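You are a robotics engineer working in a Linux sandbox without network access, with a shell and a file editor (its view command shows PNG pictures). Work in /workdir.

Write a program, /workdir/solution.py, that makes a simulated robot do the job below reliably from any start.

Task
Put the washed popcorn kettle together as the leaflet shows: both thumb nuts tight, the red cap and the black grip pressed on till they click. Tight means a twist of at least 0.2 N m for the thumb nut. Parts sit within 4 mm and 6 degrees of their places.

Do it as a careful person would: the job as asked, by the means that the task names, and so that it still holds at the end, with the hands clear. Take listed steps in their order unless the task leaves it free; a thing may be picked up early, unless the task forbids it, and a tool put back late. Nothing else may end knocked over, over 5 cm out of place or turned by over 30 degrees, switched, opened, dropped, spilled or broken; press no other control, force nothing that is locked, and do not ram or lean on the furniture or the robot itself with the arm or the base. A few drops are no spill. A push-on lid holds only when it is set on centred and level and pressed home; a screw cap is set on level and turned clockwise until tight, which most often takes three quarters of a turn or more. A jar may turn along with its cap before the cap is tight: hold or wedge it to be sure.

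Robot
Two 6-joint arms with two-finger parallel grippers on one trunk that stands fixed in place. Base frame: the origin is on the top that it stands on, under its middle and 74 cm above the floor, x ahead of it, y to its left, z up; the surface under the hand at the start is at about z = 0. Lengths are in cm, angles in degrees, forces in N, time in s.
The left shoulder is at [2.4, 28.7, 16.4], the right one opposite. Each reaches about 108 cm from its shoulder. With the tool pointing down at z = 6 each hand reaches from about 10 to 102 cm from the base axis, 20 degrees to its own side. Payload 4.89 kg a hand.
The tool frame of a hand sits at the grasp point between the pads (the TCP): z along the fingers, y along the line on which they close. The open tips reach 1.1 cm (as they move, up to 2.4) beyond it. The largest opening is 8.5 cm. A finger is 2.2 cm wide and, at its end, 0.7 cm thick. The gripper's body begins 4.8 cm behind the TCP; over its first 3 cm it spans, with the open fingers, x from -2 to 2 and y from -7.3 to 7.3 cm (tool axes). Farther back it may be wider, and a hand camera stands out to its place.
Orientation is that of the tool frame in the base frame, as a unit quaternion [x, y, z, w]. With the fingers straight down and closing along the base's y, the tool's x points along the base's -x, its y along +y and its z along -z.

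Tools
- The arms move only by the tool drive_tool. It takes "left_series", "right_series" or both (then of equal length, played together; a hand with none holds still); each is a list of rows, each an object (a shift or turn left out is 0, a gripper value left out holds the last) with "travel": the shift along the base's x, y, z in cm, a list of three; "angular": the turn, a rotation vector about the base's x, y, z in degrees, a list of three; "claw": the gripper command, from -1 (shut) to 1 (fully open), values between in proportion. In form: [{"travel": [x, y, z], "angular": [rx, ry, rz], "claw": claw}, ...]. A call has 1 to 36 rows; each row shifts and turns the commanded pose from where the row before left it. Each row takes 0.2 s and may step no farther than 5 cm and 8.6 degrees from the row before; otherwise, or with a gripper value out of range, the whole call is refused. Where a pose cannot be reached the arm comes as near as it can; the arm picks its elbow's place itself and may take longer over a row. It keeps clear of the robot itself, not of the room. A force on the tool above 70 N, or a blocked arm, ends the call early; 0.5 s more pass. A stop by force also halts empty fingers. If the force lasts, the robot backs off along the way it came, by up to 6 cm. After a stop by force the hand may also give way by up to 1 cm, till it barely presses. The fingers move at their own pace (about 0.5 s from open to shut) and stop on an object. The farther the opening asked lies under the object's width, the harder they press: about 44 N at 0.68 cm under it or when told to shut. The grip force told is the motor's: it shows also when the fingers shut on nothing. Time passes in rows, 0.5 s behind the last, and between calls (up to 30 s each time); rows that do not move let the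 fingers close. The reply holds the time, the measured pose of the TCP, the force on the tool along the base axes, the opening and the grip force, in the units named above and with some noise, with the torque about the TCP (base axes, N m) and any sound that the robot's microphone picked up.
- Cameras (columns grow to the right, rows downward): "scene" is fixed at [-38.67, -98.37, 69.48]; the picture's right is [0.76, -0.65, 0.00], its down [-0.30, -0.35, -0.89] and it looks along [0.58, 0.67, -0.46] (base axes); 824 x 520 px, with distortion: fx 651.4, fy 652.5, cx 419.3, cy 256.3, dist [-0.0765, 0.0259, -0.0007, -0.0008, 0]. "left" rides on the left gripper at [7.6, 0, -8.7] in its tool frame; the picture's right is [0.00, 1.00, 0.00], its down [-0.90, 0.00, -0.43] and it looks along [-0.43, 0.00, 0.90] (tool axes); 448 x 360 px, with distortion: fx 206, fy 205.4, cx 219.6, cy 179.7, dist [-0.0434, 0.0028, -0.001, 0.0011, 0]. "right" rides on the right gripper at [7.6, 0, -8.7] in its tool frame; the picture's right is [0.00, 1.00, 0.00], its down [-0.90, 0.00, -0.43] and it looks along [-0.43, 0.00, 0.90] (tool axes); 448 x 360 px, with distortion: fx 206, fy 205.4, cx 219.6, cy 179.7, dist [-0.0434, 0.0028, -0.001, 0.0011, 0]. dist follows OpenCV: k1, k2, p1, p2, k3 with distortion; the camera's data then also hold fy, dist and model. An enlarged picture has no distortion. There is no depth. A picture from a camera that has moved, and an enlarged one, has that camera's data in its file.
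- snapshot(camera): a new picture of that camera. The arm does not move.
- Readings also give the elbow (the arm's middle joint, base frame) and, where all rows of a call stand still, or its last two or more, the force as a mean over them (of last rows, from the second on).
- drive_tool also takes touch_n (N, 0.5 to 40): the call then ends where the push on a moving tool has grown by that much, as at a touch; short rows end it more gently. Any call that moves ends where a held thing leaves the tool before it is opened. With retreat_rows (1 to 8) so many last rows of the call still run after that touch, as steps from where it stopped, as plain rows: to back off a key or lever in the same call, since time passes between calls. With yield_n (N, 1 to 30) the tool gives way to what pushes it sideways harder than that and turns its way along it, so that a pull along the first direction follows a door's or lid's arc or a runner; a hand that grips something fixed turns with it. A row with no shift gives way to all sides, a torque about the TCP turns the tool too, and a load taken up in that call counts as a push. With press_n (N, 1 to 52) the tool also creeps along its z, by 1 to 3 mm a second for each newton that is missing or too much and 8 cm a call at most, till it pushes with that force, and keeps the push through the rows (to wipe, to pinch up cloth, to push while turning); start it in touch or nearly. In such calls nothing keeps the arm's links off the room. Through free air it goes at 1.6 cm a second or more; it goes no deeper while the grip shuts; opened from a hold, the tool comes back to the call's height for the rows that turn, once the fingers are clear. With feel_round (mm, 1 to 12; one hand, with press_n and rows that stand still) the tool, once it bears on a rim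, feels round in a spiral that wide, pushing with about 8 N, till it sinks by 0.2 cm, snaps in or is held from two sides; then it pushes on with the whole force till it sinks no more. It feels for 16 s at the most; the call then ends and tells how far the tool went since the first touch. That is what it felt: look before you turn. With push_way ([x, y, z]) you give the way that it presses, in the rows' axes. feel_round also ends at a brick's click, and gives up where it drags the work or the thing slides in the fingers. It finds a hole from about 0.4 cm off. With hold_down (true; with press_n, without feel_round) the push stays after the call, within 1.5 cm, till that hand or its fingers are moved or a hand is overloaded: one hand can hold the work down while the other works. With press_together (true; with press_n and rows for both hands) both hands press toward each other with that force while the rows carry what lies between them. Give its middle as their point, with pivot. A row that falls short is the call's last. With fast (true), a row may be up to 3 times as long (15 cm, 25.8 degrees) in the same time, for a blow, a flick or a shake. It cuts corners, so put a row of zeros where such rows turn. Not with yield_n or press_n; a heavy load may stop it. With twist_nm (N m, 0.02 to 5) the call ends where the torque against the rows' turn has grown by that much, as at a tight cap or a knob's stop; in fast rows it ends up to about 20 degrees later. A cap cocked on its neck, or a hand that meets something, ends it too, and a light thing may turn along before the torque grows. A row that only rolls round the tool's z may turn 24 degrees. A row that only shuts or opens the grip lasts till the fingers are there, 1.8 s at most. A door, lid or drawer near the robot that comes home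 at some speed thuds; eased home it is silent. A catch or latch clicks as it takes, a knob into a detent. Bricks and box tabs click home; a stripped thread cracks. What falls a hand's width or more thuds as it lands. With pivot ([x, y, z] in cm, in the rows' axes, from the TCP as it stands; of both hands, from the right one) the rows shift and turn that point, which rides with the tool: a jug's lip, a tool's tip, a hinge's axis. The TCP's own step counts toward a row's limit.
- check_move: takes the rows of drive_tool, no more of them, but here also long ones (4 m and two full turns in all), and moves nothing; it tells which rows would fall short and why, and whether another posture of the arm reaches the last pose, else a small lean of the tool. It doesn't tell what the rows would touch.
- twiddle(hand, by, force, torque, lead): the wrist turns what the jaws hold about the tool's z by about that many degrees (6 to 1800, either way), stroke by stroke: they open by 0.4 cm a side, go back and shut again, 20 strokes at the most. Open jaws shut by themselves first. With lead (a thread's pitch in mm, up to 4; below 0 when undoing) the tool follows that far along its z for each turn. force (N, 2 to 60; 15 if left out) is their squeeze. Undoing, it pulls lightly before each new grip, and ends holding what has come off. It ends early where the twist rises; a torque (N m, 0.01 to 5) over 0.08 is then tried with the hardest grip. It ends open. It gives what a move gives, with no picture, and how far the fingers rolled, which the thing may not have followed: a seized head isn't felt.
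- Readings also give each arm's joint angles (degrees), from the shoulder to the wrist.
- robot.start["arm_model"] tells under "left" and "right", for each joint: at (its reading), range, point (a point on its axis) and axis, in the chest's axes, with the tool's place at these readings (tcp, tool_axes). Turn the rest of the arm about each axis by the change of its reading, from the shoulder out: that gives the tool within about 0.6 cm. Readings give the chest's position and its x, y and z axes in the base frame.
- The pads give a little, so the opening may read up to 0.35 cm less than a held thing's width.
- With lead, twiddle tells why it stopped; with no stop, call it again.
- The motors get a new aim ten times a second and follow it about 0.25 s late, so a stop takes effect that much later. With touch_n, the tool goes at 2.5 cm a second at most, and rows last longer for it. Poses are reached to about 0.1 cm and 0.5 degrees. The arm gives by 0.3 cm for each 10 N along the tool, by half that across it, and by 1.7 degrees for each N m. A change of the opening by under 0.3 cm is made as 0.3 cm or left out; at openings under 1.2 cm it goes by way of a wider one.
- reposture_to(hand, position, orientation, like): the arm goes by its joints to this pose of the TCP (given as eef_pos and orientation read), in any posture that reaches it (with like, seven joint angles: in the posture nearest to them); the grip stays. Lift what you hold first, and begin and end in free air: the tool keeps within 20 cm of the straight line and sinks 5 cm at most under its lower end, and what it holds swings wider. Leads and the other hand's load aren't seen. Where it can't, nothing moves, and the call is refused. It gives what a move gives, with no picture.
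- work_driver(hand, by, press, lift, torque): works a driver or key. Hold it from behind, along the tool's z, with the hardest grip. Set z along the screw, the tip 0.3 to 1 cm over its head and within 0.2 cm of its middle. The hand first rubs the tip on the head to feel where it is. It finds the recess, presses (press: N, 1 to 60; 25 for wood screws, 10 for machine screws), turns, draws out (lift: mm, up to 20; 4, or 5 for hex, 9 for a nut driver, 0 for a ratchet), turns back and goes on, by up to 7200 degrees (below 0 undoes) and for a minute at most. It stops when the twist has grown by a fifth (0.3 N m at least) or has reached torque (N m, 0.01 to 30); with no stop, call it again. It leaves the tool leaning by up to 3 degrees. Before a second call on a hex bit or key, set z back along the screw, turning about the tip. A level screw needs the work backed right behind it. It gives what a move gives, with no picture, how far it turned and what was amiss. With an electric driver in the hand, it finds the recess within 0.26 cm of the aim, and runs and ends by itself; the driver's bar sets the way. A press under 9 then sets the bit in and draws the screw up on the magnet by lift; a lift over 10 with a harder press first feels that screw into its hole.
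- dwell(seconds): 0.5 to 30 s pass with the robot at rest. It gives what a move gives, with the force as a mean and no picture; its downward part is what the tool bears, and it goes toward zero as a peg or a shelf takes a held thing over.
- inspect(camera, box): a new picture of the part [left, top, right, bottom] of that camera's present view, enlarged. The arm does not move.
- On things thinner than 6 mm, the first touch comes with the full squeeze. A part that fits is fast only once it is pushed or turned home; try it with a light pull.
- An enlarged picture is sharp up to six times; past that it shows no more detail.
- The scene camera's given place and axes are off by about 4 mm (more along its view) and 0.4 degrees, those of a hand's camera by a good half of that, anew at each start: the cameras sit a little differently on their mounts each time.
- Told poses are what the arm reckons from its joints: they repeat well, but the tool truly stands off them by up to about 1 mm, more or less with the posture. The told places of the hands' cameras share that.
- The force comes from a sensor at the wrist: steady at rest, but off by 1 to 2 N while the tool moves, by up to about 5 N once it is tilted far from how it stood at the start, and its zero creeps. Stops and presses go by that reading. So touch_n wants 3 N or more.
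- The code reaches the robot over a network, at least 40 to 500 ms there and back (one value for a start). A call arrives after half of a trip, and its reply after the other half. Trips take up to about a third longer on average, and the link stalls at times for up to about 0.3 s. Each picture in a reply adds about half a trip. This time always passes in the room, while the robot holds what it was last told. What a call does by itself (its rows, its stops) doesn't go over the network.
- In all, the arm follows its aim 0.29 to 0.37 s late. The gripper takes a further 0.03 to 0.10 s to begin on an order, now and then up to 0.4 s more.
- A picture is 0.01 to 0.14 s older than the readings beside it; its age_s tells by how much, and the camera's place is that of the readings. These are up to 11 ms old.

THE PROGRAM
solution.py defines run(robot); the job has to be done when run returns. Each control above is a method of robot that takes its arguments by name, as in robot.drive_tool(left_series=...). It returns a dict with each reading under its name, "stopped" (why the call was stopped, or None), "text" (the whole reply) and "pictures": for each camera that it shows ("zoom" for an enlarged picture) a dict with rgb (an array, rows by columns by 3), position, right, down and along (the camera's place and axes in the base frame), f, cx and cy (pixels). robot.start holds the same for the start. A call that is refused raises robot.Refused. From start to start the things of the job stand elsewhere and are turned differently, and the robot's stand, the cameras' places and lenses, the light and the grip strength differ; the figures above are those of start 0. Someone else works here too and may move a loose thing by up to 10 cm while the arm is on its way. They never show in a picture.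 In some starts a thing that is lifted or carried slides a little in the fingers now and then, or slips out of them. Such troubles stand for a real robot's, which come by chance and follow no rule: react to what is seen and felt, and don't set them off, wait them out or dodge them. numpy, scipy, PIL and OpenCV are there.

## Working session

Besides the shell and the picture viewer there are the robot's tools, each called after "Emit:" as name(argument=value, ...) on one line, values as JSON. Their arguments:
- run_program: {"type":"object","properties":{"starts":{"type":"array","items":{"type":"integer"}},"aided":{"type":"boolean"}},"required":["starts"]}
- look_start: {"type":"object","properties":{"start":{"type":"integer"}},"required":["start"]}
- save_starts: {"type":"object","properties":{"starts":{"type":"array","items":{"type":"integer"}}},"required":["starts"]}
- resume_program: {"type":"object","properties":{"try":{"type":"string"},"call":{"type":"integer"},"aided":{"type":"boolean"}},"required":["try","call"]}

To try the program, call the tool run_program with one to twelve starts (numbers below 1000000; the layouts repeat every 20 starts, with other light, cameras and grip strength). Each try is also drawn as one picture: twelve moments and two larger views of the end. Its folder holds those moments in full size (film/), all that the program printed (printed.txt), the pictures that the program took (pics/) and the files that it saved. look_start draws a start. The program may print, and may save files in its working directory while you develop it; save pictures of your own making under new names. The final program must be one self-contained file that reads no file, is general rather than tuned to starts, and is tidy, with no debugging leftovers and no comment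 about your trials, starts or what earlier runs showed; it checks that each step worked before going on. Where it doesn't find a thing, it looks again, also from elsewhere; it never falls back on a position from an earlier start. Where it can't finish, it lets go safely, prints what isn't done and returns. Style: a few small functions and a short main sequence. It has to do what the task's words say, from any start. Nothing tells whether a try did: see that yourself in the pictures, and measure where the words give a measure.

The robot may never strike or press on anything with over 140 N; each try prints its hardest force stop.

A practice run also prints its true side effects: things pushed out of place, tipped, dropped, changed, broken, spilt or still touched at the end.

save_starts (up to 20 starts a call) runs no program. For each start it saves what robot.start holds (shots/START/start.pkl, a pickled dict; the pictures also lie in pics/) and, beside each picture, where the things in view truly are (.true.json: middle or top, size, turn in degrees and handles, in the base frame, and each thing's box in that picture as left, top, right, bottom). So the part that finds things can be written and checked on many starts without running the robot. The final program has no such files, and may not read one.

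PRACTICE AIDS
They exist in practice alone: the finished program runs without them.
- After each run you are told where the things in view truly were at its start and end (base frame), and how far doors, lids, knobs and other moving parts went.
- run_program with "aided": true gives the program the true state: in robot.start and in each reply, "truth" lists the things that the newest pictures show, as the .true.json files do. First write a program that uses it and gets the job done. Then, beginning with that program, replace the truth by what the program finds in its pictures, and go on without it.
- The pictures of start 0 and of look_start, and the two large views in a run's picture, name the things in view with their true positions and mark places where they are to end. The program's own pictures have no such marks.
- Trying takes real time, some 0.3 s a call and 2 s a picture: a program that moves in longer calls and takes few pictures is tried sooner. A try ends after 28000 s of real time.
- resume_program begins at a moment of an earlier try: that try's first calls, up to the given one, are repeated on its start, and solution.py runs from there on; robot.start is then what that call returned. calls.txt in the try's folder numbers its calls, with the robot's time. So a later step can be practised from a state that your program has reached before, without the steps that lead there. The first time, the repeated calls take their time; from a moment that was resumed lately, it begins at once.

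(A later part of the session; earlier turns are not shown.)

View /tmp/m.png

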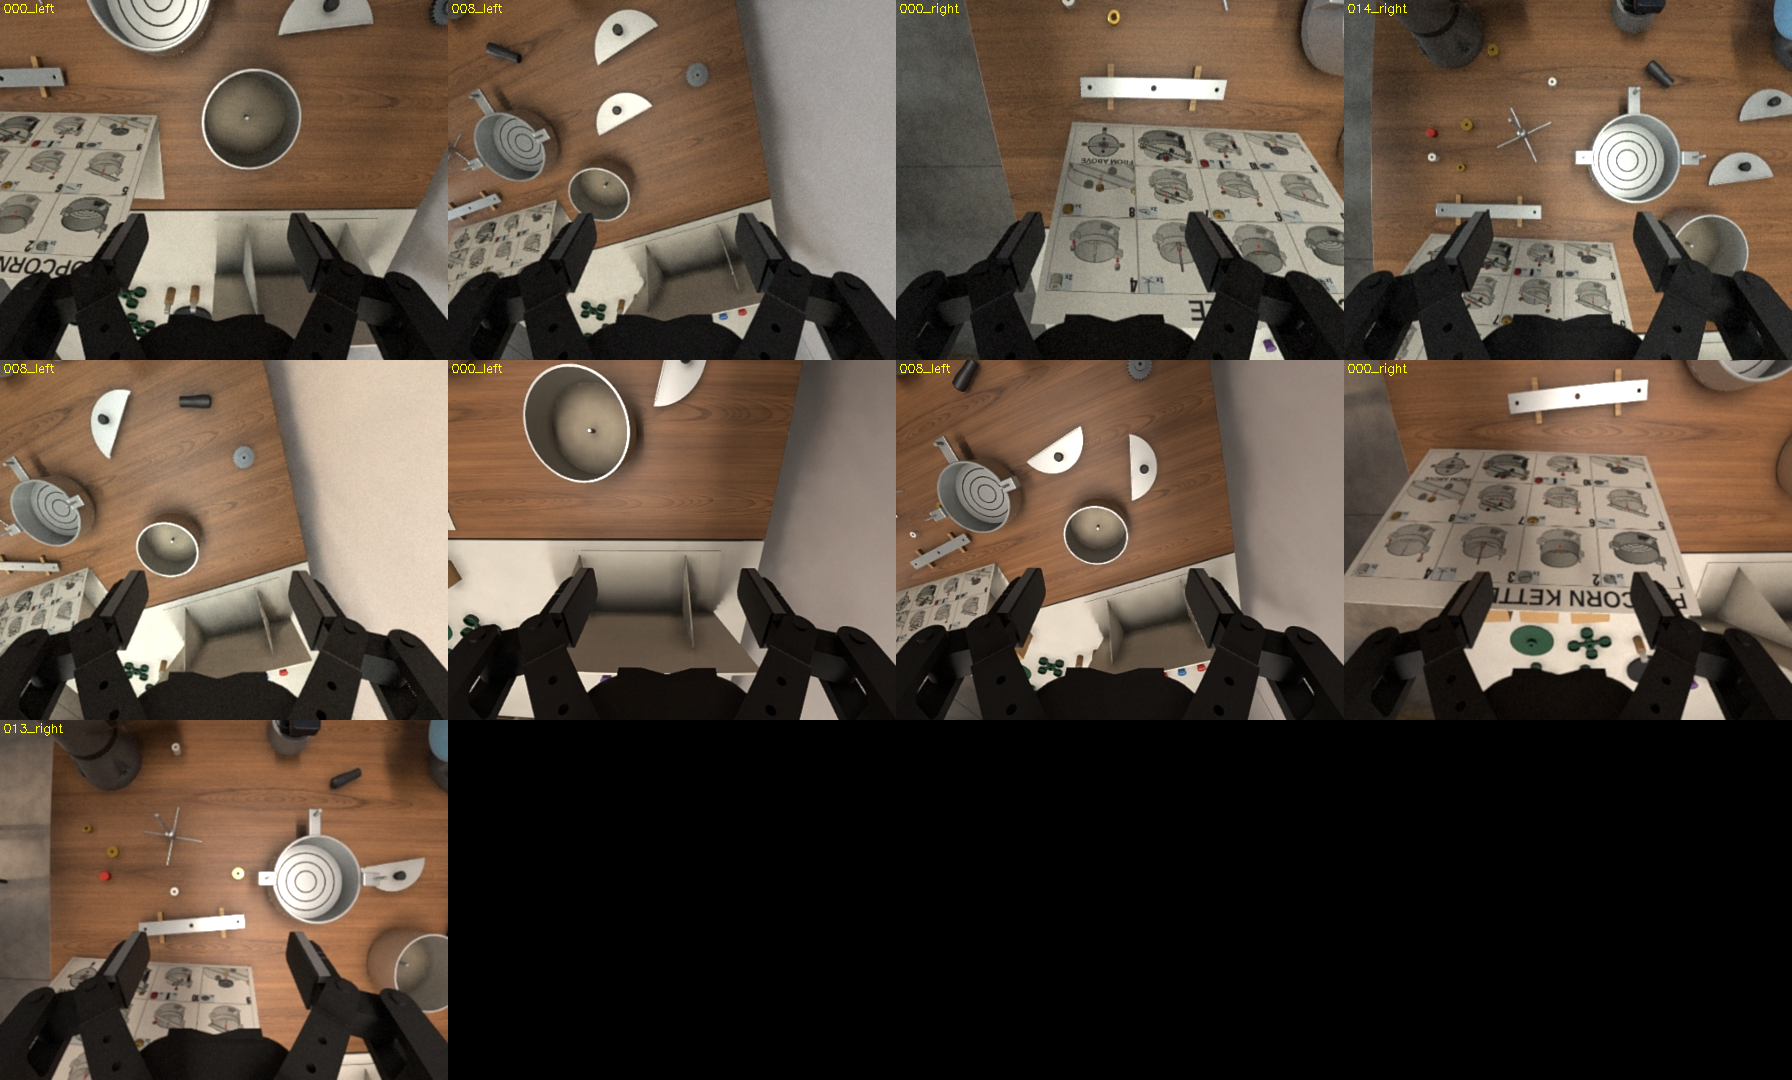

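```bash
cd /workdir; ls; wc -l src/*.py; cat build.py; cat src/a_base.py src/b_body.py src/c_vision.py
```

```text
build.py
dev.py
devs.py
devv.py
exp
kin.py
layouts.json
lib0.py
mklay.py
mock.py
mont.py
offline.py
pics
runs
shots
solution.py
src
src_old
start0
   83 src/a_base.py
   83 src/b_body.py
  200 src/c_vision.py
  139 src/d_parts.py
   73 src/e_finding.py
  212 src/f_arm.py
  134 src/g_looking.py
  186 src/h_hands.py
  144 src/i_steps.py
 1254 total
"""build.py [extra.py ...]: src/*.py (+ dev files) -> solution.py"""
import glob,sys
txt=''.join(open(f).read() for f in sorted(glob.glob('/workdir/src/*.py'))+sys.argv[1:])
open('/workdir/solution.py','w').write(txt); compile(txt,'solution.py','exec')
from contextlib import suppress
from dataclasses import dataclass
from itertools import islice

import cv2
import numpy as np
from numpy.linalg import inv, norm
from scipy.sparse.csgraph import dijkstra
from scipy.spatial import cKDTree
from scipy.spatial.transform import Rotation

UP = np.array([0.0, 0.0, 1.0])
STILL = (np.zeros(3), np.zeros(3))


class Trouble(Exception):
    """A step did not work out."""


class NoWay(Trouble):
    """An arm can't get somewhere; it has not moved."""


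# ---------------------------------------------------------------- poses (4 x 4, cm and degrees)

def pose(place=(0, 0, 0), turn=(0, 0, 0)):
    result = np.eye(4)
    result[:3, :3] = Rotation.from_rotvec(turn, degrees=True).as_matrix()
    result[:3, 3] = place
    return result


def flat(x=0.0, y=0.0, z=0.0, yaw=0.0):
    return pose((x, y, z), (0, 0, yaw))


def pointing(place, yaw=0.0, tilt=0.0):
    """A tool pose with the fingers down; a positive tilt raises the camera's side of the hand."""
    return flat(*place, yaw) @ pose(turn=(0, 180 + tilt, 0))


def shifted(frame, shift):
    return pose(shift) @ frame


def raised(frame, height):
    return flat(z=height) @ frame


def backed(tool, distance):
    return tool @ flat(z=-distance)


def apply(frame, points):
    return np.asarray(points, float) @ frame[:3, :3].T + frame[:3, 3]


def yaw_of(frame):
    return np.degrees(np.arctan2(frame[1, 0], frame[0, 0]))


def tilt_of(frame):
    return np.degrees(np.arccos(np.clip(frame[2, 2], -1, 1)))


def wrap(angle, period=360):
    return (angle + period / 2) % period - period / 2


def step_between(a, b):
    """The shift and the turn, along the base's axes, that take pose a to pose b."""
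    return b[:3, 3] - a[:3, 3], Rotation.from_matrix(b[:3, :3] @ a[:3, :3].T).as_rotvec(degrees=True)


def stepped(frame, shift, turn):
    """The pose after a shift and a turn about its own origin, both along the base's axes."""
    return pose(frame[:3, 3] + shift, turn) @ pose(-frame[:3, 3]) @ frame


def apart(a, b):
    return norm(a[:2, 3] - b[:2, 3])


# ---------------------------------------------------------------- the right arm's build (the left is its mirror image)

SHOULDER = np.array([6.0, -42.0, 16.4])
UPPER_ARM, FOREARM, OFFSET, WRIST, HAND = 42.5, 39.25, 13.4, 10.0, 24.2
JOINT_RANGE = np.array([[-165, -90, 8, -62, 12, -171], [165, 107, 161, 269, 166, 171]])
JOINT_STEP = np.array([1.5, 1.5, 2, 3, 3, 4])       # turns that move the hand by about equal amounts
FULL_OPENING = 8.52


def dot(a, b):
    return (a * b).sum(-1, keepdims=True)


def joints_for(tools):
    """The joint angles for each tool pose; NaN where it is out of reach."""
    x, z, wrist = tools[:, :3, 0], tools[:, :3, 2], tools[:, :3, 3] - HAND * tools[:, :3, 2] - SHOULDER
    with np.errstate(invalid="ignore"):
        pan = np.arctan2(wrist[:, 1:2], wrist[:, :1]) - np.arcsin(OFFSET / norm(wrist[:, :2], axis=1, keepdims=True))
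        ahead = np.hstack([np.cos(pan), np.sin(pan), 0 * pan])
        dip = np.arctan2(-dot(z, ahead), -z[:, 2:])
        link = np.cos(dip) * ahead - np.sin(dip) * UP
        out, high = dot(wrist - WRIST * link, ahead), (wrist - WRIST * link)[:, 2:]
        elbow = np.arccos((out ** 2 + high ** 2 - UPPER_ARM ** 2 - FOREARM ** 2) / (2 * UPPER_ARM * FOREARM))
        lift = np.arctan2(out, high) - np.arctan2(FOREARM * np.sin(elbow), UPPER_ARM + FOREARM * np.cos(elbow))
        swing, roll = np.arccos(dot(z, np.cross(UP, ahead))), np.arctan2(-dot(x, np.cross(z, link)), -dot(x, link))
        middle = JOINT_RANGE.mean(0)
        joints = wrap(np.degrees(np.hstack([pan, lift, elbow, lift + elbow - dip, swing, roll])) - middle) + middle
        joints[~((joints > JOINT_RANGE[0]) & (joints < JOINT_RANGE[1])).all(1)] = np.nan
    return joints


def linkage(joints):
    """For each posture: the tool's pose, and the arm as balls (x, y, z, radius): upper arm, forearm and wrist."""
    pan, lift, elbow, bend, swing, roll = np.radians(joints).T[..., None]
    ahead = np.hstack([np.cos(pan), np.sin(pan), 0 * pan])
    side, dip = np.cross(UP, ahead), lift + elbow - bend
    a = SHOULDER + 0 * ahead
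    b = a + UPPER_ARM * (np.sin(lift) * ahead + np.cos(lift) * UP)
    c = b + FOREARM * (np.sin(lift + elbow) * ahead + np.cos(lift + elbow) * UP)
    link = np.cos(dip) * ahead - np.sin(dip) * UP
    d = c + OFFSET * side + WRIST * link
    z = np.cos(swing) * side - np.sin(swing) * (np.sin(dip) * ahead + np.cos(dip) * UP)
    x = -np.cos(roll) * link - np.sin(roll) * np.cross(z, link)
    tools = np.tile(np.eye(4), (len(joints), 1, 1))
    tools[:, :3] = np.stack([x, np.cross(z, x), z, d + HAND * z], -1)
    links = [[(a - 16 * UP, a - 14 * UP, 7.5, 2), (a - 10 * UP, a + 2 * UP, 6, 4), (a + 8 * side, a + 15.8 * side, 6, 3),
              (a + 13.8 * side, b + 13.8 * side, 5, 10)],
             [(b + 2.7 * side, b + 14.7 * side, 5.5, 3), (b + 0.7 * side, c + 0.7 * side, 4, 9)],
             [(c, c + 12.7 * side, 4.2, 4), (d - 6 * link, d + link, 4.2, 3), (d - 2 * z, d + 7 * z, 4.2, 3)]]
    balls = [np.concatenate([np.insert(np.linspace(p, q, n, axis=1), 3, radius, axis=2) for p, q, radius, n in group], 1)
             for group in links]
    return tools, balls


def fingertip(opening):
    """How far the fingertips reach beyond the tool point."""
    return np.sqrt(5.75 ** 2 - (opening / 2 - 0.56) ** 2) - 3.3


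def hand_balls(opening):
    """The hand as balls in the tool's frame, each with the free space that it should keep."""
    half, tip = opening / 2, fingertip(opening)
    finger = [(x, half + out, tip - back, radius, 0.3) for x in (-0.6, 0.6)
              for out, back, radius in ((0.4, 0.45, 0.5), (0.45, 1.4, 0.55), (0.6, 2.4, 0.7))]
    finger += [(0, half + 1.0, tip - 3.7, 1.4, 0.5), (0, half + 1.9, tip - 5.2, 1.5, 0.8), (0, half / 2 + 3.6, -7.5, 1.8, 1)]
    body = [(0, 0, -9, 4, 1.5), (0, 0, -13, 4, 1.5), (8.3, 0, -9.9, 2, 1.5), (5.5, 0, -11.5, 1.8, 1.5), (-4.1, 0, -10.2, 2.6, 1.5)]
    return np.vstack([finger, np.multiply(finger, (1, -1, 1, 1, 1)), body])


def gap_between(balls, others):
    """For each ball of each posture: the distance to the nearest of the other balls."""
    return (norm(balls[:, :, None, :3] - others[:, None, :, :3], axis=-1) - others[:, None, :, 3]).min(2) - balls[..., 3]


def finger_blocks(opening):
    """The corners of the blocks that the fingers fill, in the tool's frame."""
    half, tip = opening / 2, fingertip(opening)
    spans = [((-1.2, 1.2), (half - 0.08, half + 0.95), (tip - 4, tip - 0.15)),
             ((-1.45, 1.45), (half + 0.5, half + 1.7), (tip - 6, tip - 2.2)),
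             ((-2.05, 2.05), (half + 0.1, half + 3.3), (-7.5, tip - 4.2)), ((-2.1, 2.1), (0, 4), (-7.5, -4.7))]
    return [np.array([(x, side * y, z) for x in xs for y in ys for z in zs]) for xs, ys, zs in spans for side in (1, -1)]




# ---------------------------------------------------------------- pictures

WOOD, GREY, BRASS, RED = range(4)


def ramp(value, zero, one):
    return np.clip((value - zero) / (one - zero), 0, 1)


def chroma_of(rgb):
    """For each pixel: how warm its colour is (red over blue), and how much it leans to green."""
    r, g, b = np.log(cv2.GaussianBlur(rgb.astype(np.float32), (0, 0), 0.6) + 4).transpose(2, 0, 1)
    return np.dstack([r - b, 2 * g - r - b])


def wood_in(rgb):
    """The chroma of the warmer part of a picture of the table."""
    chroma = chroma_of(rgb[:len(rgb) // 2]).reshape(-1, 2)
    return np.median(chroma[chroma[:, 0] > np.percentile(chroma[:, 0], 95) - 0.25], 0)


def tints_of(chroma):
    """From the chroma less the table's: how much each pixel looks like wood, a colourless thing, brass and red plastic."""
    warmth, green = chroma[..., 0], chroma[..., 1]
    brass, red = ramp(green, 0.1, 0.24) * ramp(warmth, -0.6, -0.4), ramp(green, -0.2, -0.4)
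    grey = ramp(warmth, -0.25, -0.48) * (1 - brass - red)
    return np.dstack([1 - grey - brass - red, grey, brass, red]).astype(np.float32)


def sample(image, uv):
    count = uv.size // 2
    table = np.zeros((count // 256 + 1, 256, 2), np.float32)
    table.reshape(-1, 2)[:count] = np.clip(uv.reshape(-1, 2), -9, 9999)
    values = cv2.remap(image, table, None, cv2.INTER_LINEAR).reshape(-1, *image.shape[2:])
    return values[:count].reshape(uv.shape[:-1] + image.shape[2:])


def told_pose(camera):
    return np.vstack([np.column_stack([camera[key] for key in ("right", "down", "along", "position")]), (0, 0, 0, 1)])


class Picture:
    """A picture with its camera's pose, its edges and tints, and the part of it that nothing hides."""

    def __init__(self, data, camera, wood):
        self.data, self.pose = data, camera
        smooth = cv2.GaussianBlur(data["rgb"].astype(np.float32), (0, 0), 1.0)
        gx, gy = (cv2.Sobel(smooth, cv2.CV_32F, dx, 1 - dx, scale=1 / 8) for dx in (1, 0))
        gx, gy = (np.dstack([g.mean(2), 1.5 * (g[..., 0] - g[..., 2]), g[..., 0] - g[..., 1]]) for g in (gx, gy))
        edges = np.dstack([(gx * gx - gy * gy).sum(2), 2 * (gx * gy).sum(2), (gx * gx + gy * gy).sum(2)])
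        self.edges = edges / max(np.median(edges[..., 2]), 0.2)     # in units of the grain
        self.tints = tints_of(chroma_of(data["rgb"]) - wood)
        self.clear = np.ones(smooth.shape[:2], np.float32)

    def hide(self, points):
        """Leave out what lies behind the hull of these points."""
        uv = self.project(points)
        uv = uv[np.abs(uv).max(1) < 2e4]
        if len(uv) > 2:
            cv2.fillConvexPoly(self.clear, cv2.convexHull(uv.astype(np.int32)), 0)

    def project(self, points, nudge=np.eye(4)):
        local = apply(inv(self.pose @ nudge), points)
        x, y = (local[..., i] / np.maximum(local[..., 2], 1e-3) for i in (0, 1))
        data = self.data
        if "dist" in data:
            k1, k2, p1, p2, k3 = data["dist"]
            r = np.minimum(x * x + y * y, 4)
            x, y = x * k + 2 * p1 * x * y + p2 * (r + 2 * x * x), y * k + p1 * (r + 2 * y * y) + 2 * p2 * x * y
        return np.stack([data["cx"] + data["f"] * x, data["cy"] + data.get("fy", data["f"]) * y], -1)

    def tint_at(self, tint, points, unseen):
        uv = self.project(points)
        shown = sample(self.clear, uv)
        return sample(self.tints, uv)[..., tint] * shown + unseen * (1 - shown)

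    def pixels_per_cm(self, point):
        return self.data["f"] / max(apply(inv(self.pose), point)[2], 1.0)


# ---------------------------------------------------------------- outlines (lists of short strokes) and fitting them

def ring(radius, z, at=(0, 0), span=(0, 360)):
    angle = np.radians(np.linspace(*span, int(np.clip(radius * 40, 36, 90)), endpoint=False))
    out = np.column_stack([np.cos(angle), np.sin(angle), 0 * angle])
    points = np.array([*at, z]) + radius * out
    return np.stack([points, points + 0.01 * np.cross(UP, out)], 1)


def line(start, end, spacing=0.15):
    start, way = np.array(start, float), np.subtract(end, start)
    points = start + np.linspace(0.08, 0.92, int(np.clip(norm(way) / spacing, 4, 40)))[:, None] * way
    return np.stack([points, points + 0.01 * way / norm(way)], 1)


def loop(corners, spacing=0.15):
    return np.vstack([line(a, b, spacing) for a, b in zip(corners, np.roll(corners, 1, 0))])


def turned(eye, profile, at=(0, 0)):
    """The outline, seen from the eye, of a round thing whose profile (radius, height) runs out, up and back in."""
    profile, sight = np.array(profile, float), eye[:2] - at
    faces = np.diff(profile, axis=0)[:, ::-1] * (1, -1)
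    faces /= norm(faces, axis=1, keepdims=True)
    strokes = [np.zeros((0, 2, 3))]
    for i, (radius, z) in enumerate(profile):
        beside = faces[max(i - 1, 0):i + 1]
        sharp = beside[0] @ beside[1] < 0.85 if len(beside) == 2 else beside[0, 0] == 0
        if radius and sharp:
            rim = ring(radius, z, at)
            across = (rim[:, 0, :2] - at) @ sight / radius - radius
            strokes.append(rim[(beside[:, :1] * across + beside[:, 1:] * (eye[2] - z) > 0.1 * norm(eye - (*at, z))).any(0)])
    for (out, up), low, high in zip(faces, profile, profile[1:]):
        graze = (low[0] - up / max(out, 1e-6) * (eye[2] - low[1])) / max(norm(sight), 1e-6)
        if abs(graze) < 0.95 and high[1] - low[1] > 0.3 and norm(sight) > 0.15 * abs(eye[2] - high[1]):
            for angle in np.arctan2(sight[1], sight[0]) + np.arccos(graze) * np.array([1, -1]):
                strokes.append(line(*[(at[0] + r * np.cos(angle), at[1] + r * np.sin(angle), z) for r, z in (low, high)]))
    return np.vstack(strokes)


class Trace:
    """The strokes of an outline that one picture shows, with their normals in the picture."""

    def __init__(self, picture, outline, frame):
        strokes = np.vstack(outline(apply(inv(frame), picture.pose[:3, 3])))
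        uv = picture.project(apply(frame, strokes))
        shown = sample(picture.clear, uv[:, 0]) > 0.99
        along = uv[shown, 1] - uv[shown, 0]
        self.picture, self.points, self.uv = picture, strokes[shown, 0], uv[shown, 0]
        self.normal = along[:, ::-1] * [1, -1] / np.maximum(norm(along, axis=1, keepdims=True), 1e-9)
        self.scale = picture.pixels_per_cm(apply(frame, self.points.mean(0))) if shown.any() else 1.0

    def offset(self, frame, nudge=np.eye(4)):
        return ((self.picture.project(apply(frame, self.points), nudge) - self.uv) * self.normal).sum(1)

    def across(self, edges, uv):
        """How much more the colour changes across each stroke than along it, at that stroke's row of pixels."""
        edges, (nx, ny) = sample(edges, uv), self.normal.T[..., None]
        return np.maximum((nx * nx - ny * ny) * edges[..., 0] + 2 * nx * ny * edges[..., 1], 0)

    def nearest_edges(self, blur):
        """For each stroke: how far along its normal (pixels) the picture has an edge, and how surely."""
        steps = np.arange(-np.ceil(3 * blur) - 1, np.ceil(3 * blur) + 2)
        strength = np.sqrt(self.across(self.picture.edges, self.uv[:, None] + steps[:, None] * self.normal[:, None]))
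        before, here, after = strength[:, :-2], strength[:, 1:-1], strength[:, 2:]
        peak = (here > before) & (here >= after)
        where = steps[1:-1] + peak * 0.5 * (after - before) / np.maximum(2 * here - before - after, 1e-6)
        weight = peak * here ** 4 / (here ** 4 + 36) * np.exp(-0.5 * (where / blur) ** 2)
        return (weight ** 2 * where).sum(1) / ((weight ** 2).sum(1) + 1e-9), weight.max(1)


def slide(outline, picture, frames, reach, step, axes=((1, 0, 0), (0, 1, 0))):
    """Of these poses, each shifted within reach along two axes, the one that lays the outline best on the edges."""
    marks = np.arange(-reach, reach + step / 2, step)
    shifts = np.stack(np.meshgrid(marks, marks), -1).reshape(-1, 2) @ np.array(axes, float)
    traces = [Trace(picture, outline, frame) for frame in frames]
    edges = cv2.GaussianBlur(picture.edges / (picture.edges[..., 2:] + 8), (0, 0), max(0.35 * step * traces[0].scale, 0.3))
    support = np.array([trace.across(edges, picture.project(apply(frame, trace.points)[:, None] + shifts)).sum(0)
                        / (len(trace.points) + 20) for frame, trace in zip(frames, traces)])
    frame, shift = np.unravel_index(support.argmax(), support.shape)
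    return shifted(frames[frame], shifts[shift])


def lens_change(values):
    """A camera's correction: three shifts, three turns and a change of focal length in per cent."""
    return pose(values[:3], values[3:6]) @ np.diag([1, 1, 1 + values[6] / 100, 1])


def fit(outline, pictures, frame, play, blurs=(0.12, 0.06, 0.03, 0.015), camera_play=np.zeros(7)):
    """Move a pose, within its play (three shifts, three turns), till its outline lies on the pictures' edges.

    With camera_play the pictures' camera is corrected too. Returns the pose and the share of the outline found.
    """
    play = np.concatenate([play, camera_play]).astype(float)
    free = np.flatnonzero(play)
    moved, found = np.zeros(13), 0.0
    for blur in np.repeat(blurs, 3):
        traces = [trace for trace in (Trace(picture, outline, frame) for picture in pictures) if len(trace.points) > 3]
        if not traces:
            return frame, 0.0
        matrix, target, sure = np.diag(play[free] ** -2), -moved[free] * play[free] ** -2, []
        nudges = [(stepped(frame, p[:3], p[3:6]), lens_change(p[6:])) for p in np.eye(13)[free] * 0.01]
        for trace in traces:
            width = max(blur * trace.scale, 1.2)
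            where, weight = trace.nearest_edges(width)
            slope = np.column_stack([trace.offset(*nudged) / 0.01 for nudged in nudges])
            matrix += (slope.T * weight) @ slope / (2 * width) ** 2
            target += (slope.T * weight) @ where / (2 * width) ** 2
            sure.append(weight)
        step = np.zeros(13)
        step[free] = np.linalg.solve(matrix, target)
        moved += step
        frame = stepped(frame, step[:3], step[3:6])
        for picture in pictures:
            picture.pose = picture.pose @ lens_change(step[6:])
        found = np.mean(np.concatenate(sure) > 0.3)
    return frame, found
```

```bash
cd /workdir; cat src/d_parts.py src/e_finding.py
```

```text
# ---------------------------------------------------------------- the parts (frames: on the axis, at the foot, z up)

def drum(radius, low, high, at=(0, 0)):
    """Points on an upright cylinder's wall."""
    return np.vstack([ring(radius, z, at)[::1 if radius > 3 else 3, 0] for z in np.linspace(low, high, int(high - low) + 2)])


def block(low, high, step=0.8):
    return np.stack(np.meshgrid(*[np.linspace(a, b, int((b - a) / step) + 2) for a, b in zip(low, high)]), -1).reshape(-1, 3)


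def oblong(x, y, z):
    return [(x, y, z), (x, -y, z), (-x, -y, z), (-x, y, z)]


def post(eye, radius, top, length, at=(0, 0)):
    return np.vstack([ring(radius - 0.11, top, at), turned(eye, [(radius, top - length), (radius, top - 0.15)], at)])


def within_wall(strokes, eye, radius, rim):
    """Those strokes in a vessel that the eye sees over its rim."""
    points = strokes[:, 0]
    return strokes[norm((points + (eye - points) * ((rim - points[:, 2:]) / (eye[2] - points[:, 2:])))[:, :2], axis=1) < radius]


def shell_outline(eye):
    floor = np.vstack([ring(radius + side, 2.21) for radius in (2.35, 4.35, 6.35) for side in (-0.125, 0.125)])
    return [within_wall(floor, eye, 8.1, 7), post(eye, 0.4, PEG_TOP, 1.8, PEG), *[post(eye, 0.3, STUD_TOP, 2.5, at) for at in STUDS]]


def pot_outline(eye):
    return [ring(8.0, 8.2), ring(7.7, 8.2), within_wall(post(eye, 0.4, 2.6, 1.8), eye, 7.6, 8.2)]


def stirrer_outline(eye):
    arms = [pose((0, 0, 0.33), (0, 0, yaw)) @ pose(turn=(0, 90, 0)) for yaw in (0, 90, 180, 270)]
    return [turned(eye, [(0.4, 3.6), (0.4, 9.7)]), turned(eye, [(0.9, 0.7), (0.9, 3.0), (0.4, 3.2)]),
            *[apply(arm, turned(apply(inv(arm), eye), [(0.17, 1.2), (0.17, 6.8)])) for arm in arms]]


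def shaft_outline(eye):
    """The square top of the stirrer's shaft."""
    corners = np.array(oblong(0.28, 0.28, 12.45))
    seen = [corner for corner in corners if (corner[:2] * (eye - corner)[:2] > 0).any()]
    return [loop(corners, 0.04), loop(oblong(0.16, 0.16, 12.6), 0.04), *[line(corner, corner - 1.1 * UP) for corner in seen]]


def bar_outline(eye):
    return [loop(oblong(1.5, 11.8, 0.5)), ring(0.47, 0.5), *[ring(0.36, 0.5, at) for at in STUDS]]


def lid_outline(eye):
    return [ring(8.2, 0.85, span=(-77, 78)), *[line((x, -7.9, 1.45), (x, 7.9, 1.45)) for x in (1.62, 1.84)],
            turned(eye, [(1.0, 1.6), (1.08, 2.65), (0.8, 3), (0, 3)], KNOB)]


def gear_outline(eye):
    teeth = [apply(flat(yaw=15 * tooth + yaw), (radius, 0, 0.92))
             for tooth in range(24) for radius, yaw in ((2.24, 0), (2.61, 3.5), (2.61, 11.5))]
    return [loop(teeth, 1)[::2], turned(eye, [(1.1, 0.92), (1.1, 1.6), (0, 1.6)]), loop(oblong(0.3, 0.3, 1.6), 0.03)]


def lathed(*profile):
    return lambda eye: [turned(eye, profile)]


def grasps(width, low, yaws=range(0, 360, 15), tilts=(0, 15, 30, 45), at=(0, 0), depth=0.0):
    """Tool poses in a part's frame, with the pads on either side of an upright axis and down to the height low."""
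    result = []
    for tilt in sorted({*tilts, *np.negative(tilts)}):
        lean = np.sin(np.radians(tilt))
        aside = 0 if depth else 0.8 * lean
        height = low + (depth * np.cos(np.radians(tilt)) if depth else (1.1 - abs(aside)) * abs(lean))
        result += [pointing((*at, height), yaw, tilt) @ flat(aside, 0, depth - fingertip(width)) for yaw in yaws]
    return np.array(result)


def lying(radius, angle=90):
    return pose((0, 0, radius), (0, -angle, 0))


@dataclass(eq=False)
class Kind:
    name: str
    outline: object                 # its strokes as seen from an eye, in its own frame
    cloud: np.ndarray               # points of its surface
    level: float = 0.0              # the height at which its shape shows from above
    period: float = 0.0             # it looks the same after this turn (0: it is round)
    width: float = 0.0              # between the pads
    grasps: np.ndarray = None
    tint: int = GREY
    rests: tuple = (np.eye(4),)     # the ways in which it can lie on a level top, the usual one first


@dataclass(eq=False)
class Thing:
    kind: Kind
    pose: np.ndarray = None         # None while it is not found
    home: np.ndarray = None         # where it last lay on the table


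STUDS, STUD_TOP, PEG, PEG_TOP, KNOB = ((0, 10.4), (0, -10.4)), 12.32, (-13.0, 0), 9.03, (4.8, 0)
NUT_HOME = 11.1                     # the height of the crossbar's top
STAND = np.vstack([drum(6, 0, 7.5, (-3, 0)), drum(4, 7, 11, (-3, 0)), block((-13, -5, 10), (8.5, 5, 14.5), 1.5),
                   apply(pose((-1, 0, 12), (0, -15, 0)), drum(3.5, 0, 86)[::7])])
BOARD = pose((-9.65, 0, 0), (0, 25, 0))
SHELL = Kind("shell", shell_outline, np.vstack([
    drum(8.8, 0, 7), block((-14.3, -1.2, 5.7), (-8.5, 1.2, 6.5)), drum(0.4, 6.5, PEG_TOP, PEG),
    *[block((-1.2, y - 1.7, 6.5), (1.2, y + 1.7, 9)) for y in (-10, 10)], *[drum(0.3, 9, STUD_TOP, at) for at in STUDS]]), 7, 360)
LEAFLET = Kind("leaflet", lambda eye: [apply(BOARD, loop([(0, -21, 0), (0, 21, 0), (0, 21, 29.2), (0, -21, 29.2)]))],
               apply(BOARD, block((0, -21, 0), (0, 21, 29.2), 1.2)), 0, 360)
REST = Kind("wooden rest", None, np.vstack([block((-3.5, y - 0.5, 0), (3.5, y + 0.5, 1.4)) for y in (-7, 7)]))
STUD = Kind("stud", lambda eye: [post(eye, 0.3, STUD_TOP, 1.1)], drum(0.3, 11.2, STUD_TOP))
HANDLE_PEG = Kind("peg", lambda eye: [post(eye, 0.4, PEG_TOP, 1.8)], drum(0.4, 7.2, PEG_TOP))
SHAFT = Kind("shaft", shaft_outline, drum(0.4, 11.5, 12.6), period=90)
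POT = Kind("inner pot", pot_outline, drum(8, 0, 8.2), 8.2, 0, 0.3,
           np.array([flat(yaw=yaw) @ grasp for yaw in range(0, 360, 15) for grasp in grasps(0.3, 6, (90, -90), (0,), (7.85, 0), 1)]))
STIRRER = Kind("stirrer", stirrer_outline,
               np.vstack([drum(0.4, 0, 12.5)[::6], *[block((-x, -y, 0.3), (x, y, 0.3), 0.4) for x, y in ((6.8, 0), (0, 6.8))]]),
               0.3, 90, 0.8, grasps(0.8, 7.6, depth=1.2))
SPACER = Kind("spacer", lathed((0.35, 0), (0.9, 0), (0.9, 1.57), (0.35, 1.57)), drum(0.9, 0, 1.6), 1, 0, 1.8, grasps(1.8, 0.25),
              GREY, (np.eye(4), lying(0.9)))
BAR = Kind("crossbar", bar_outline, block((-1.5, -11.8, 0), (1.5, 11.8, 0.5)), 0.5, 180, 3.0, grasps(3, -0.5, (90, -90), (0, 20), depth=0.75),
           GREY, (flat(z=1.4),))
NUT = Kind("thumb nut", lathed((0, 0.6), (1.29, 0.6), (1.29, 1.5), (0.34, 1.5)), drum(1.3, 0, 1.5), 1, 0, 2.6, grasps(2.6, 0.4),
           BRASS, (np.eye(4), lying(1.3), lying(1.5, 180)))
LID = Kind("half lid", lid_outline,
           np.vstack([ring(8.2, 0.7, span=(-78, 80))[::2, 0], block((1.7, -7.9, 0.6), (1.7, 7.9, 1.4)), drum(1.1, 1, 3, KNOB)]),
           0.9, 360, 2.15, grasps(2.15, 1.5, at=KNOB))
BUSH = Kind("shaft bush", lathed((0.46, 0), (0.89, 0), (0.89, 1.36), (0.46, 1.36)), drum(0.9, 0, 1.4), 0.7, 0, 1.8, grasps(1.8, 0.25),
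            BRASS, (np.eye(4), lying(0.9)))
GEAR = Kind("drive gear", gear_outline, np.vstack([drum(2.6, 0, 0.9), drum(1.1, 1, 1.6)]), 0.7, 90, 5.1, grasps(5.1, 0.1))
GRIP = Kind("black grip", lathed((0.45, 0), (1.06, 0), (1.09, 2.35), (1.38, 5), (1.28, 6.6), (0.78, 7), (0, 7)),
            drum(1.3, 0, 7), 4, 0, 2.75, grasps(2.75, 4.7, (-15, 0, 15, 165, 180, 195), range(30, 140, 15), depth=0.45), GREY,
            (lying(1.08, 86.4), flat(yaw=180) @ lying(1.08, 86.4)))
CAP = Kind("red cap", lathed((0.4, 0), (1, 0), (1, 1.51), (0.8, 1.7), (0, 1.7)), drum(1, 0, 1.7), 0.9, 0, 2.0, grasps(2, 0.3),
           RED, (np.eye(4), lying(1), lying(1.7, 180)))


# ---------------------------------------------------------------- finding things in a picture

TABLE = ((-6, -76), (76, 66))       # the part of the top that is searched


def middle_of(kind, frame):
    points = apply(frame, kind.cloud)
    return (points.min(0) + points.max(0)) / 2


def centred(kind, rest):
    return shifted(rest, -middle_of(kind, rest) * (1, 1, 0))


def turns_freely(kind, frame):
    """Whether a turn about the vertical leaves the thing as it is."""
    return not kind.period and abs(frame[2, 2]) > 0.99


def grid(area, step):
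    return np.stack(np.meshgrid(*[np.arange(*span, step) for span in np.transpose(area)], 0, indexing="ij"), -1)[:, :, 0]


def stencil(shape, whole, step):
    """A filter that gives the mean within a level shape, less the mean on the free table just round it."""
    size, band = int(np.abs(whole).max() / step) + 7, 1.4 / step
    within = np.zeros((2 * size + 1, 2 * size + 1), np.float32)
    shrink = 1 - np.minimum(0.3 / np.maximum(norm(shape, axis=1, keepdims=True), 0.1), 1)
    for share in (1, 0.8, 0.6, 0.4):
        within[tuple(np.round(shape * shrink * share / step + size).astype(int).T)] = 1
    hulls = [cv2.convexHull(np.round(points[:, ::-1] / step + size).astype(np.int32)) for points in (shape, whole)]
    near, away = [cv2.distanceTransform(cv2.fillConvexPoly(np.ones(within.shape, np.uint8), hull, 0), cv2.DIST_L2, 5) for hull in hulls]
    around = (away > 0.4 * band) & (near <= band)
    return within / within.sum() - around / around.sum(dtype=np.float32)


def guesses(kind, picture):
    """Spots on the table (level poses) where the picture has the kind's tint in its shape, best first."""
    rest = centred(kind, kind.rests[0])
    points, level = apply(rest, kind.cloud), apply(rest, (0, 0, kind.level))[2]
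    size = norm(points[:, :2], axis=1).max()
    step = np.clip(size / 25, 0.25, 0.7)
    places = grid(TABLE, step)
    tinted = picture.tint_at(kind.tint, places + level * UP, 0.4)
    yaws = np.arange(0, 1 if turns_freely(kind, rest) else kind.period or 360, np.clip(np.degrees(2.5 * step / size), 5, 20))
    shapes = [apply(flat(yaw=yaw), points)[:, :2] for yaw in yaws]
    scores = np.array([cv2.filter2D(tinted, -1, stencil(shape[np.abs(points[:, 2] - level) < 2.2], shape, step)) for shape in shapes])
    yaws, scores = yaws[scores.argmax(0)], scores.max(0)
    while scores.max() > 0.5:
        spot = np.unravel_index(scores.argmax(), scores.shape)
        yield flat(*places[spot], yaws[spot])
        scores[norm(places - places[spot], axis=2) < size + 0.5] = 0


def refine(kind, picture, frame, reach):
    """Fit a resting thing's pose within this reach; also tells what share of its outline is seen."""
    middle = middle_of(kind, frame)
    size = norm(apply(frame, kind.cloud)[:, :2] - middle[:2], axis=1).max()
    step = max(1.5 / picture.pixels_per_cm(middle), reach / 14)
    turn = 1e-6 if turns_freely(kind, frame) else 12 if size > 3 else (kind.period or 360) / 2
    turns = np.arange(0, turn, min(np.degrees(2 * step / size), 3 if kind.period else 8))
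    starts = [flat(*middle, yaw) @ pose(-middle) @ frame for yaw in np.unique([turns, -turns])]
    rough = slide(kind.outline, picture, starts, reach, step)
    frame, found = fit(kind.outline, [picture], rough, (0.3, 0.3, 0, 0, 0, 6), np.geomspace(min(step, size / 10), 0.015, 3))
    return frame, found * min(2 * sample(picture.clear, picture.project(apply(frame, kind.cloud))).mean(), 1)


def table_edge(picture):
    """How far the table's wood reaches to the left."""
    places = grid(((15, 35), (45, 80)), 0.5)
    return places[0, np.cumsum(picture.tint_at(WOOD, places, 0).mean(0) - 0.35).argmax(), 1]
```

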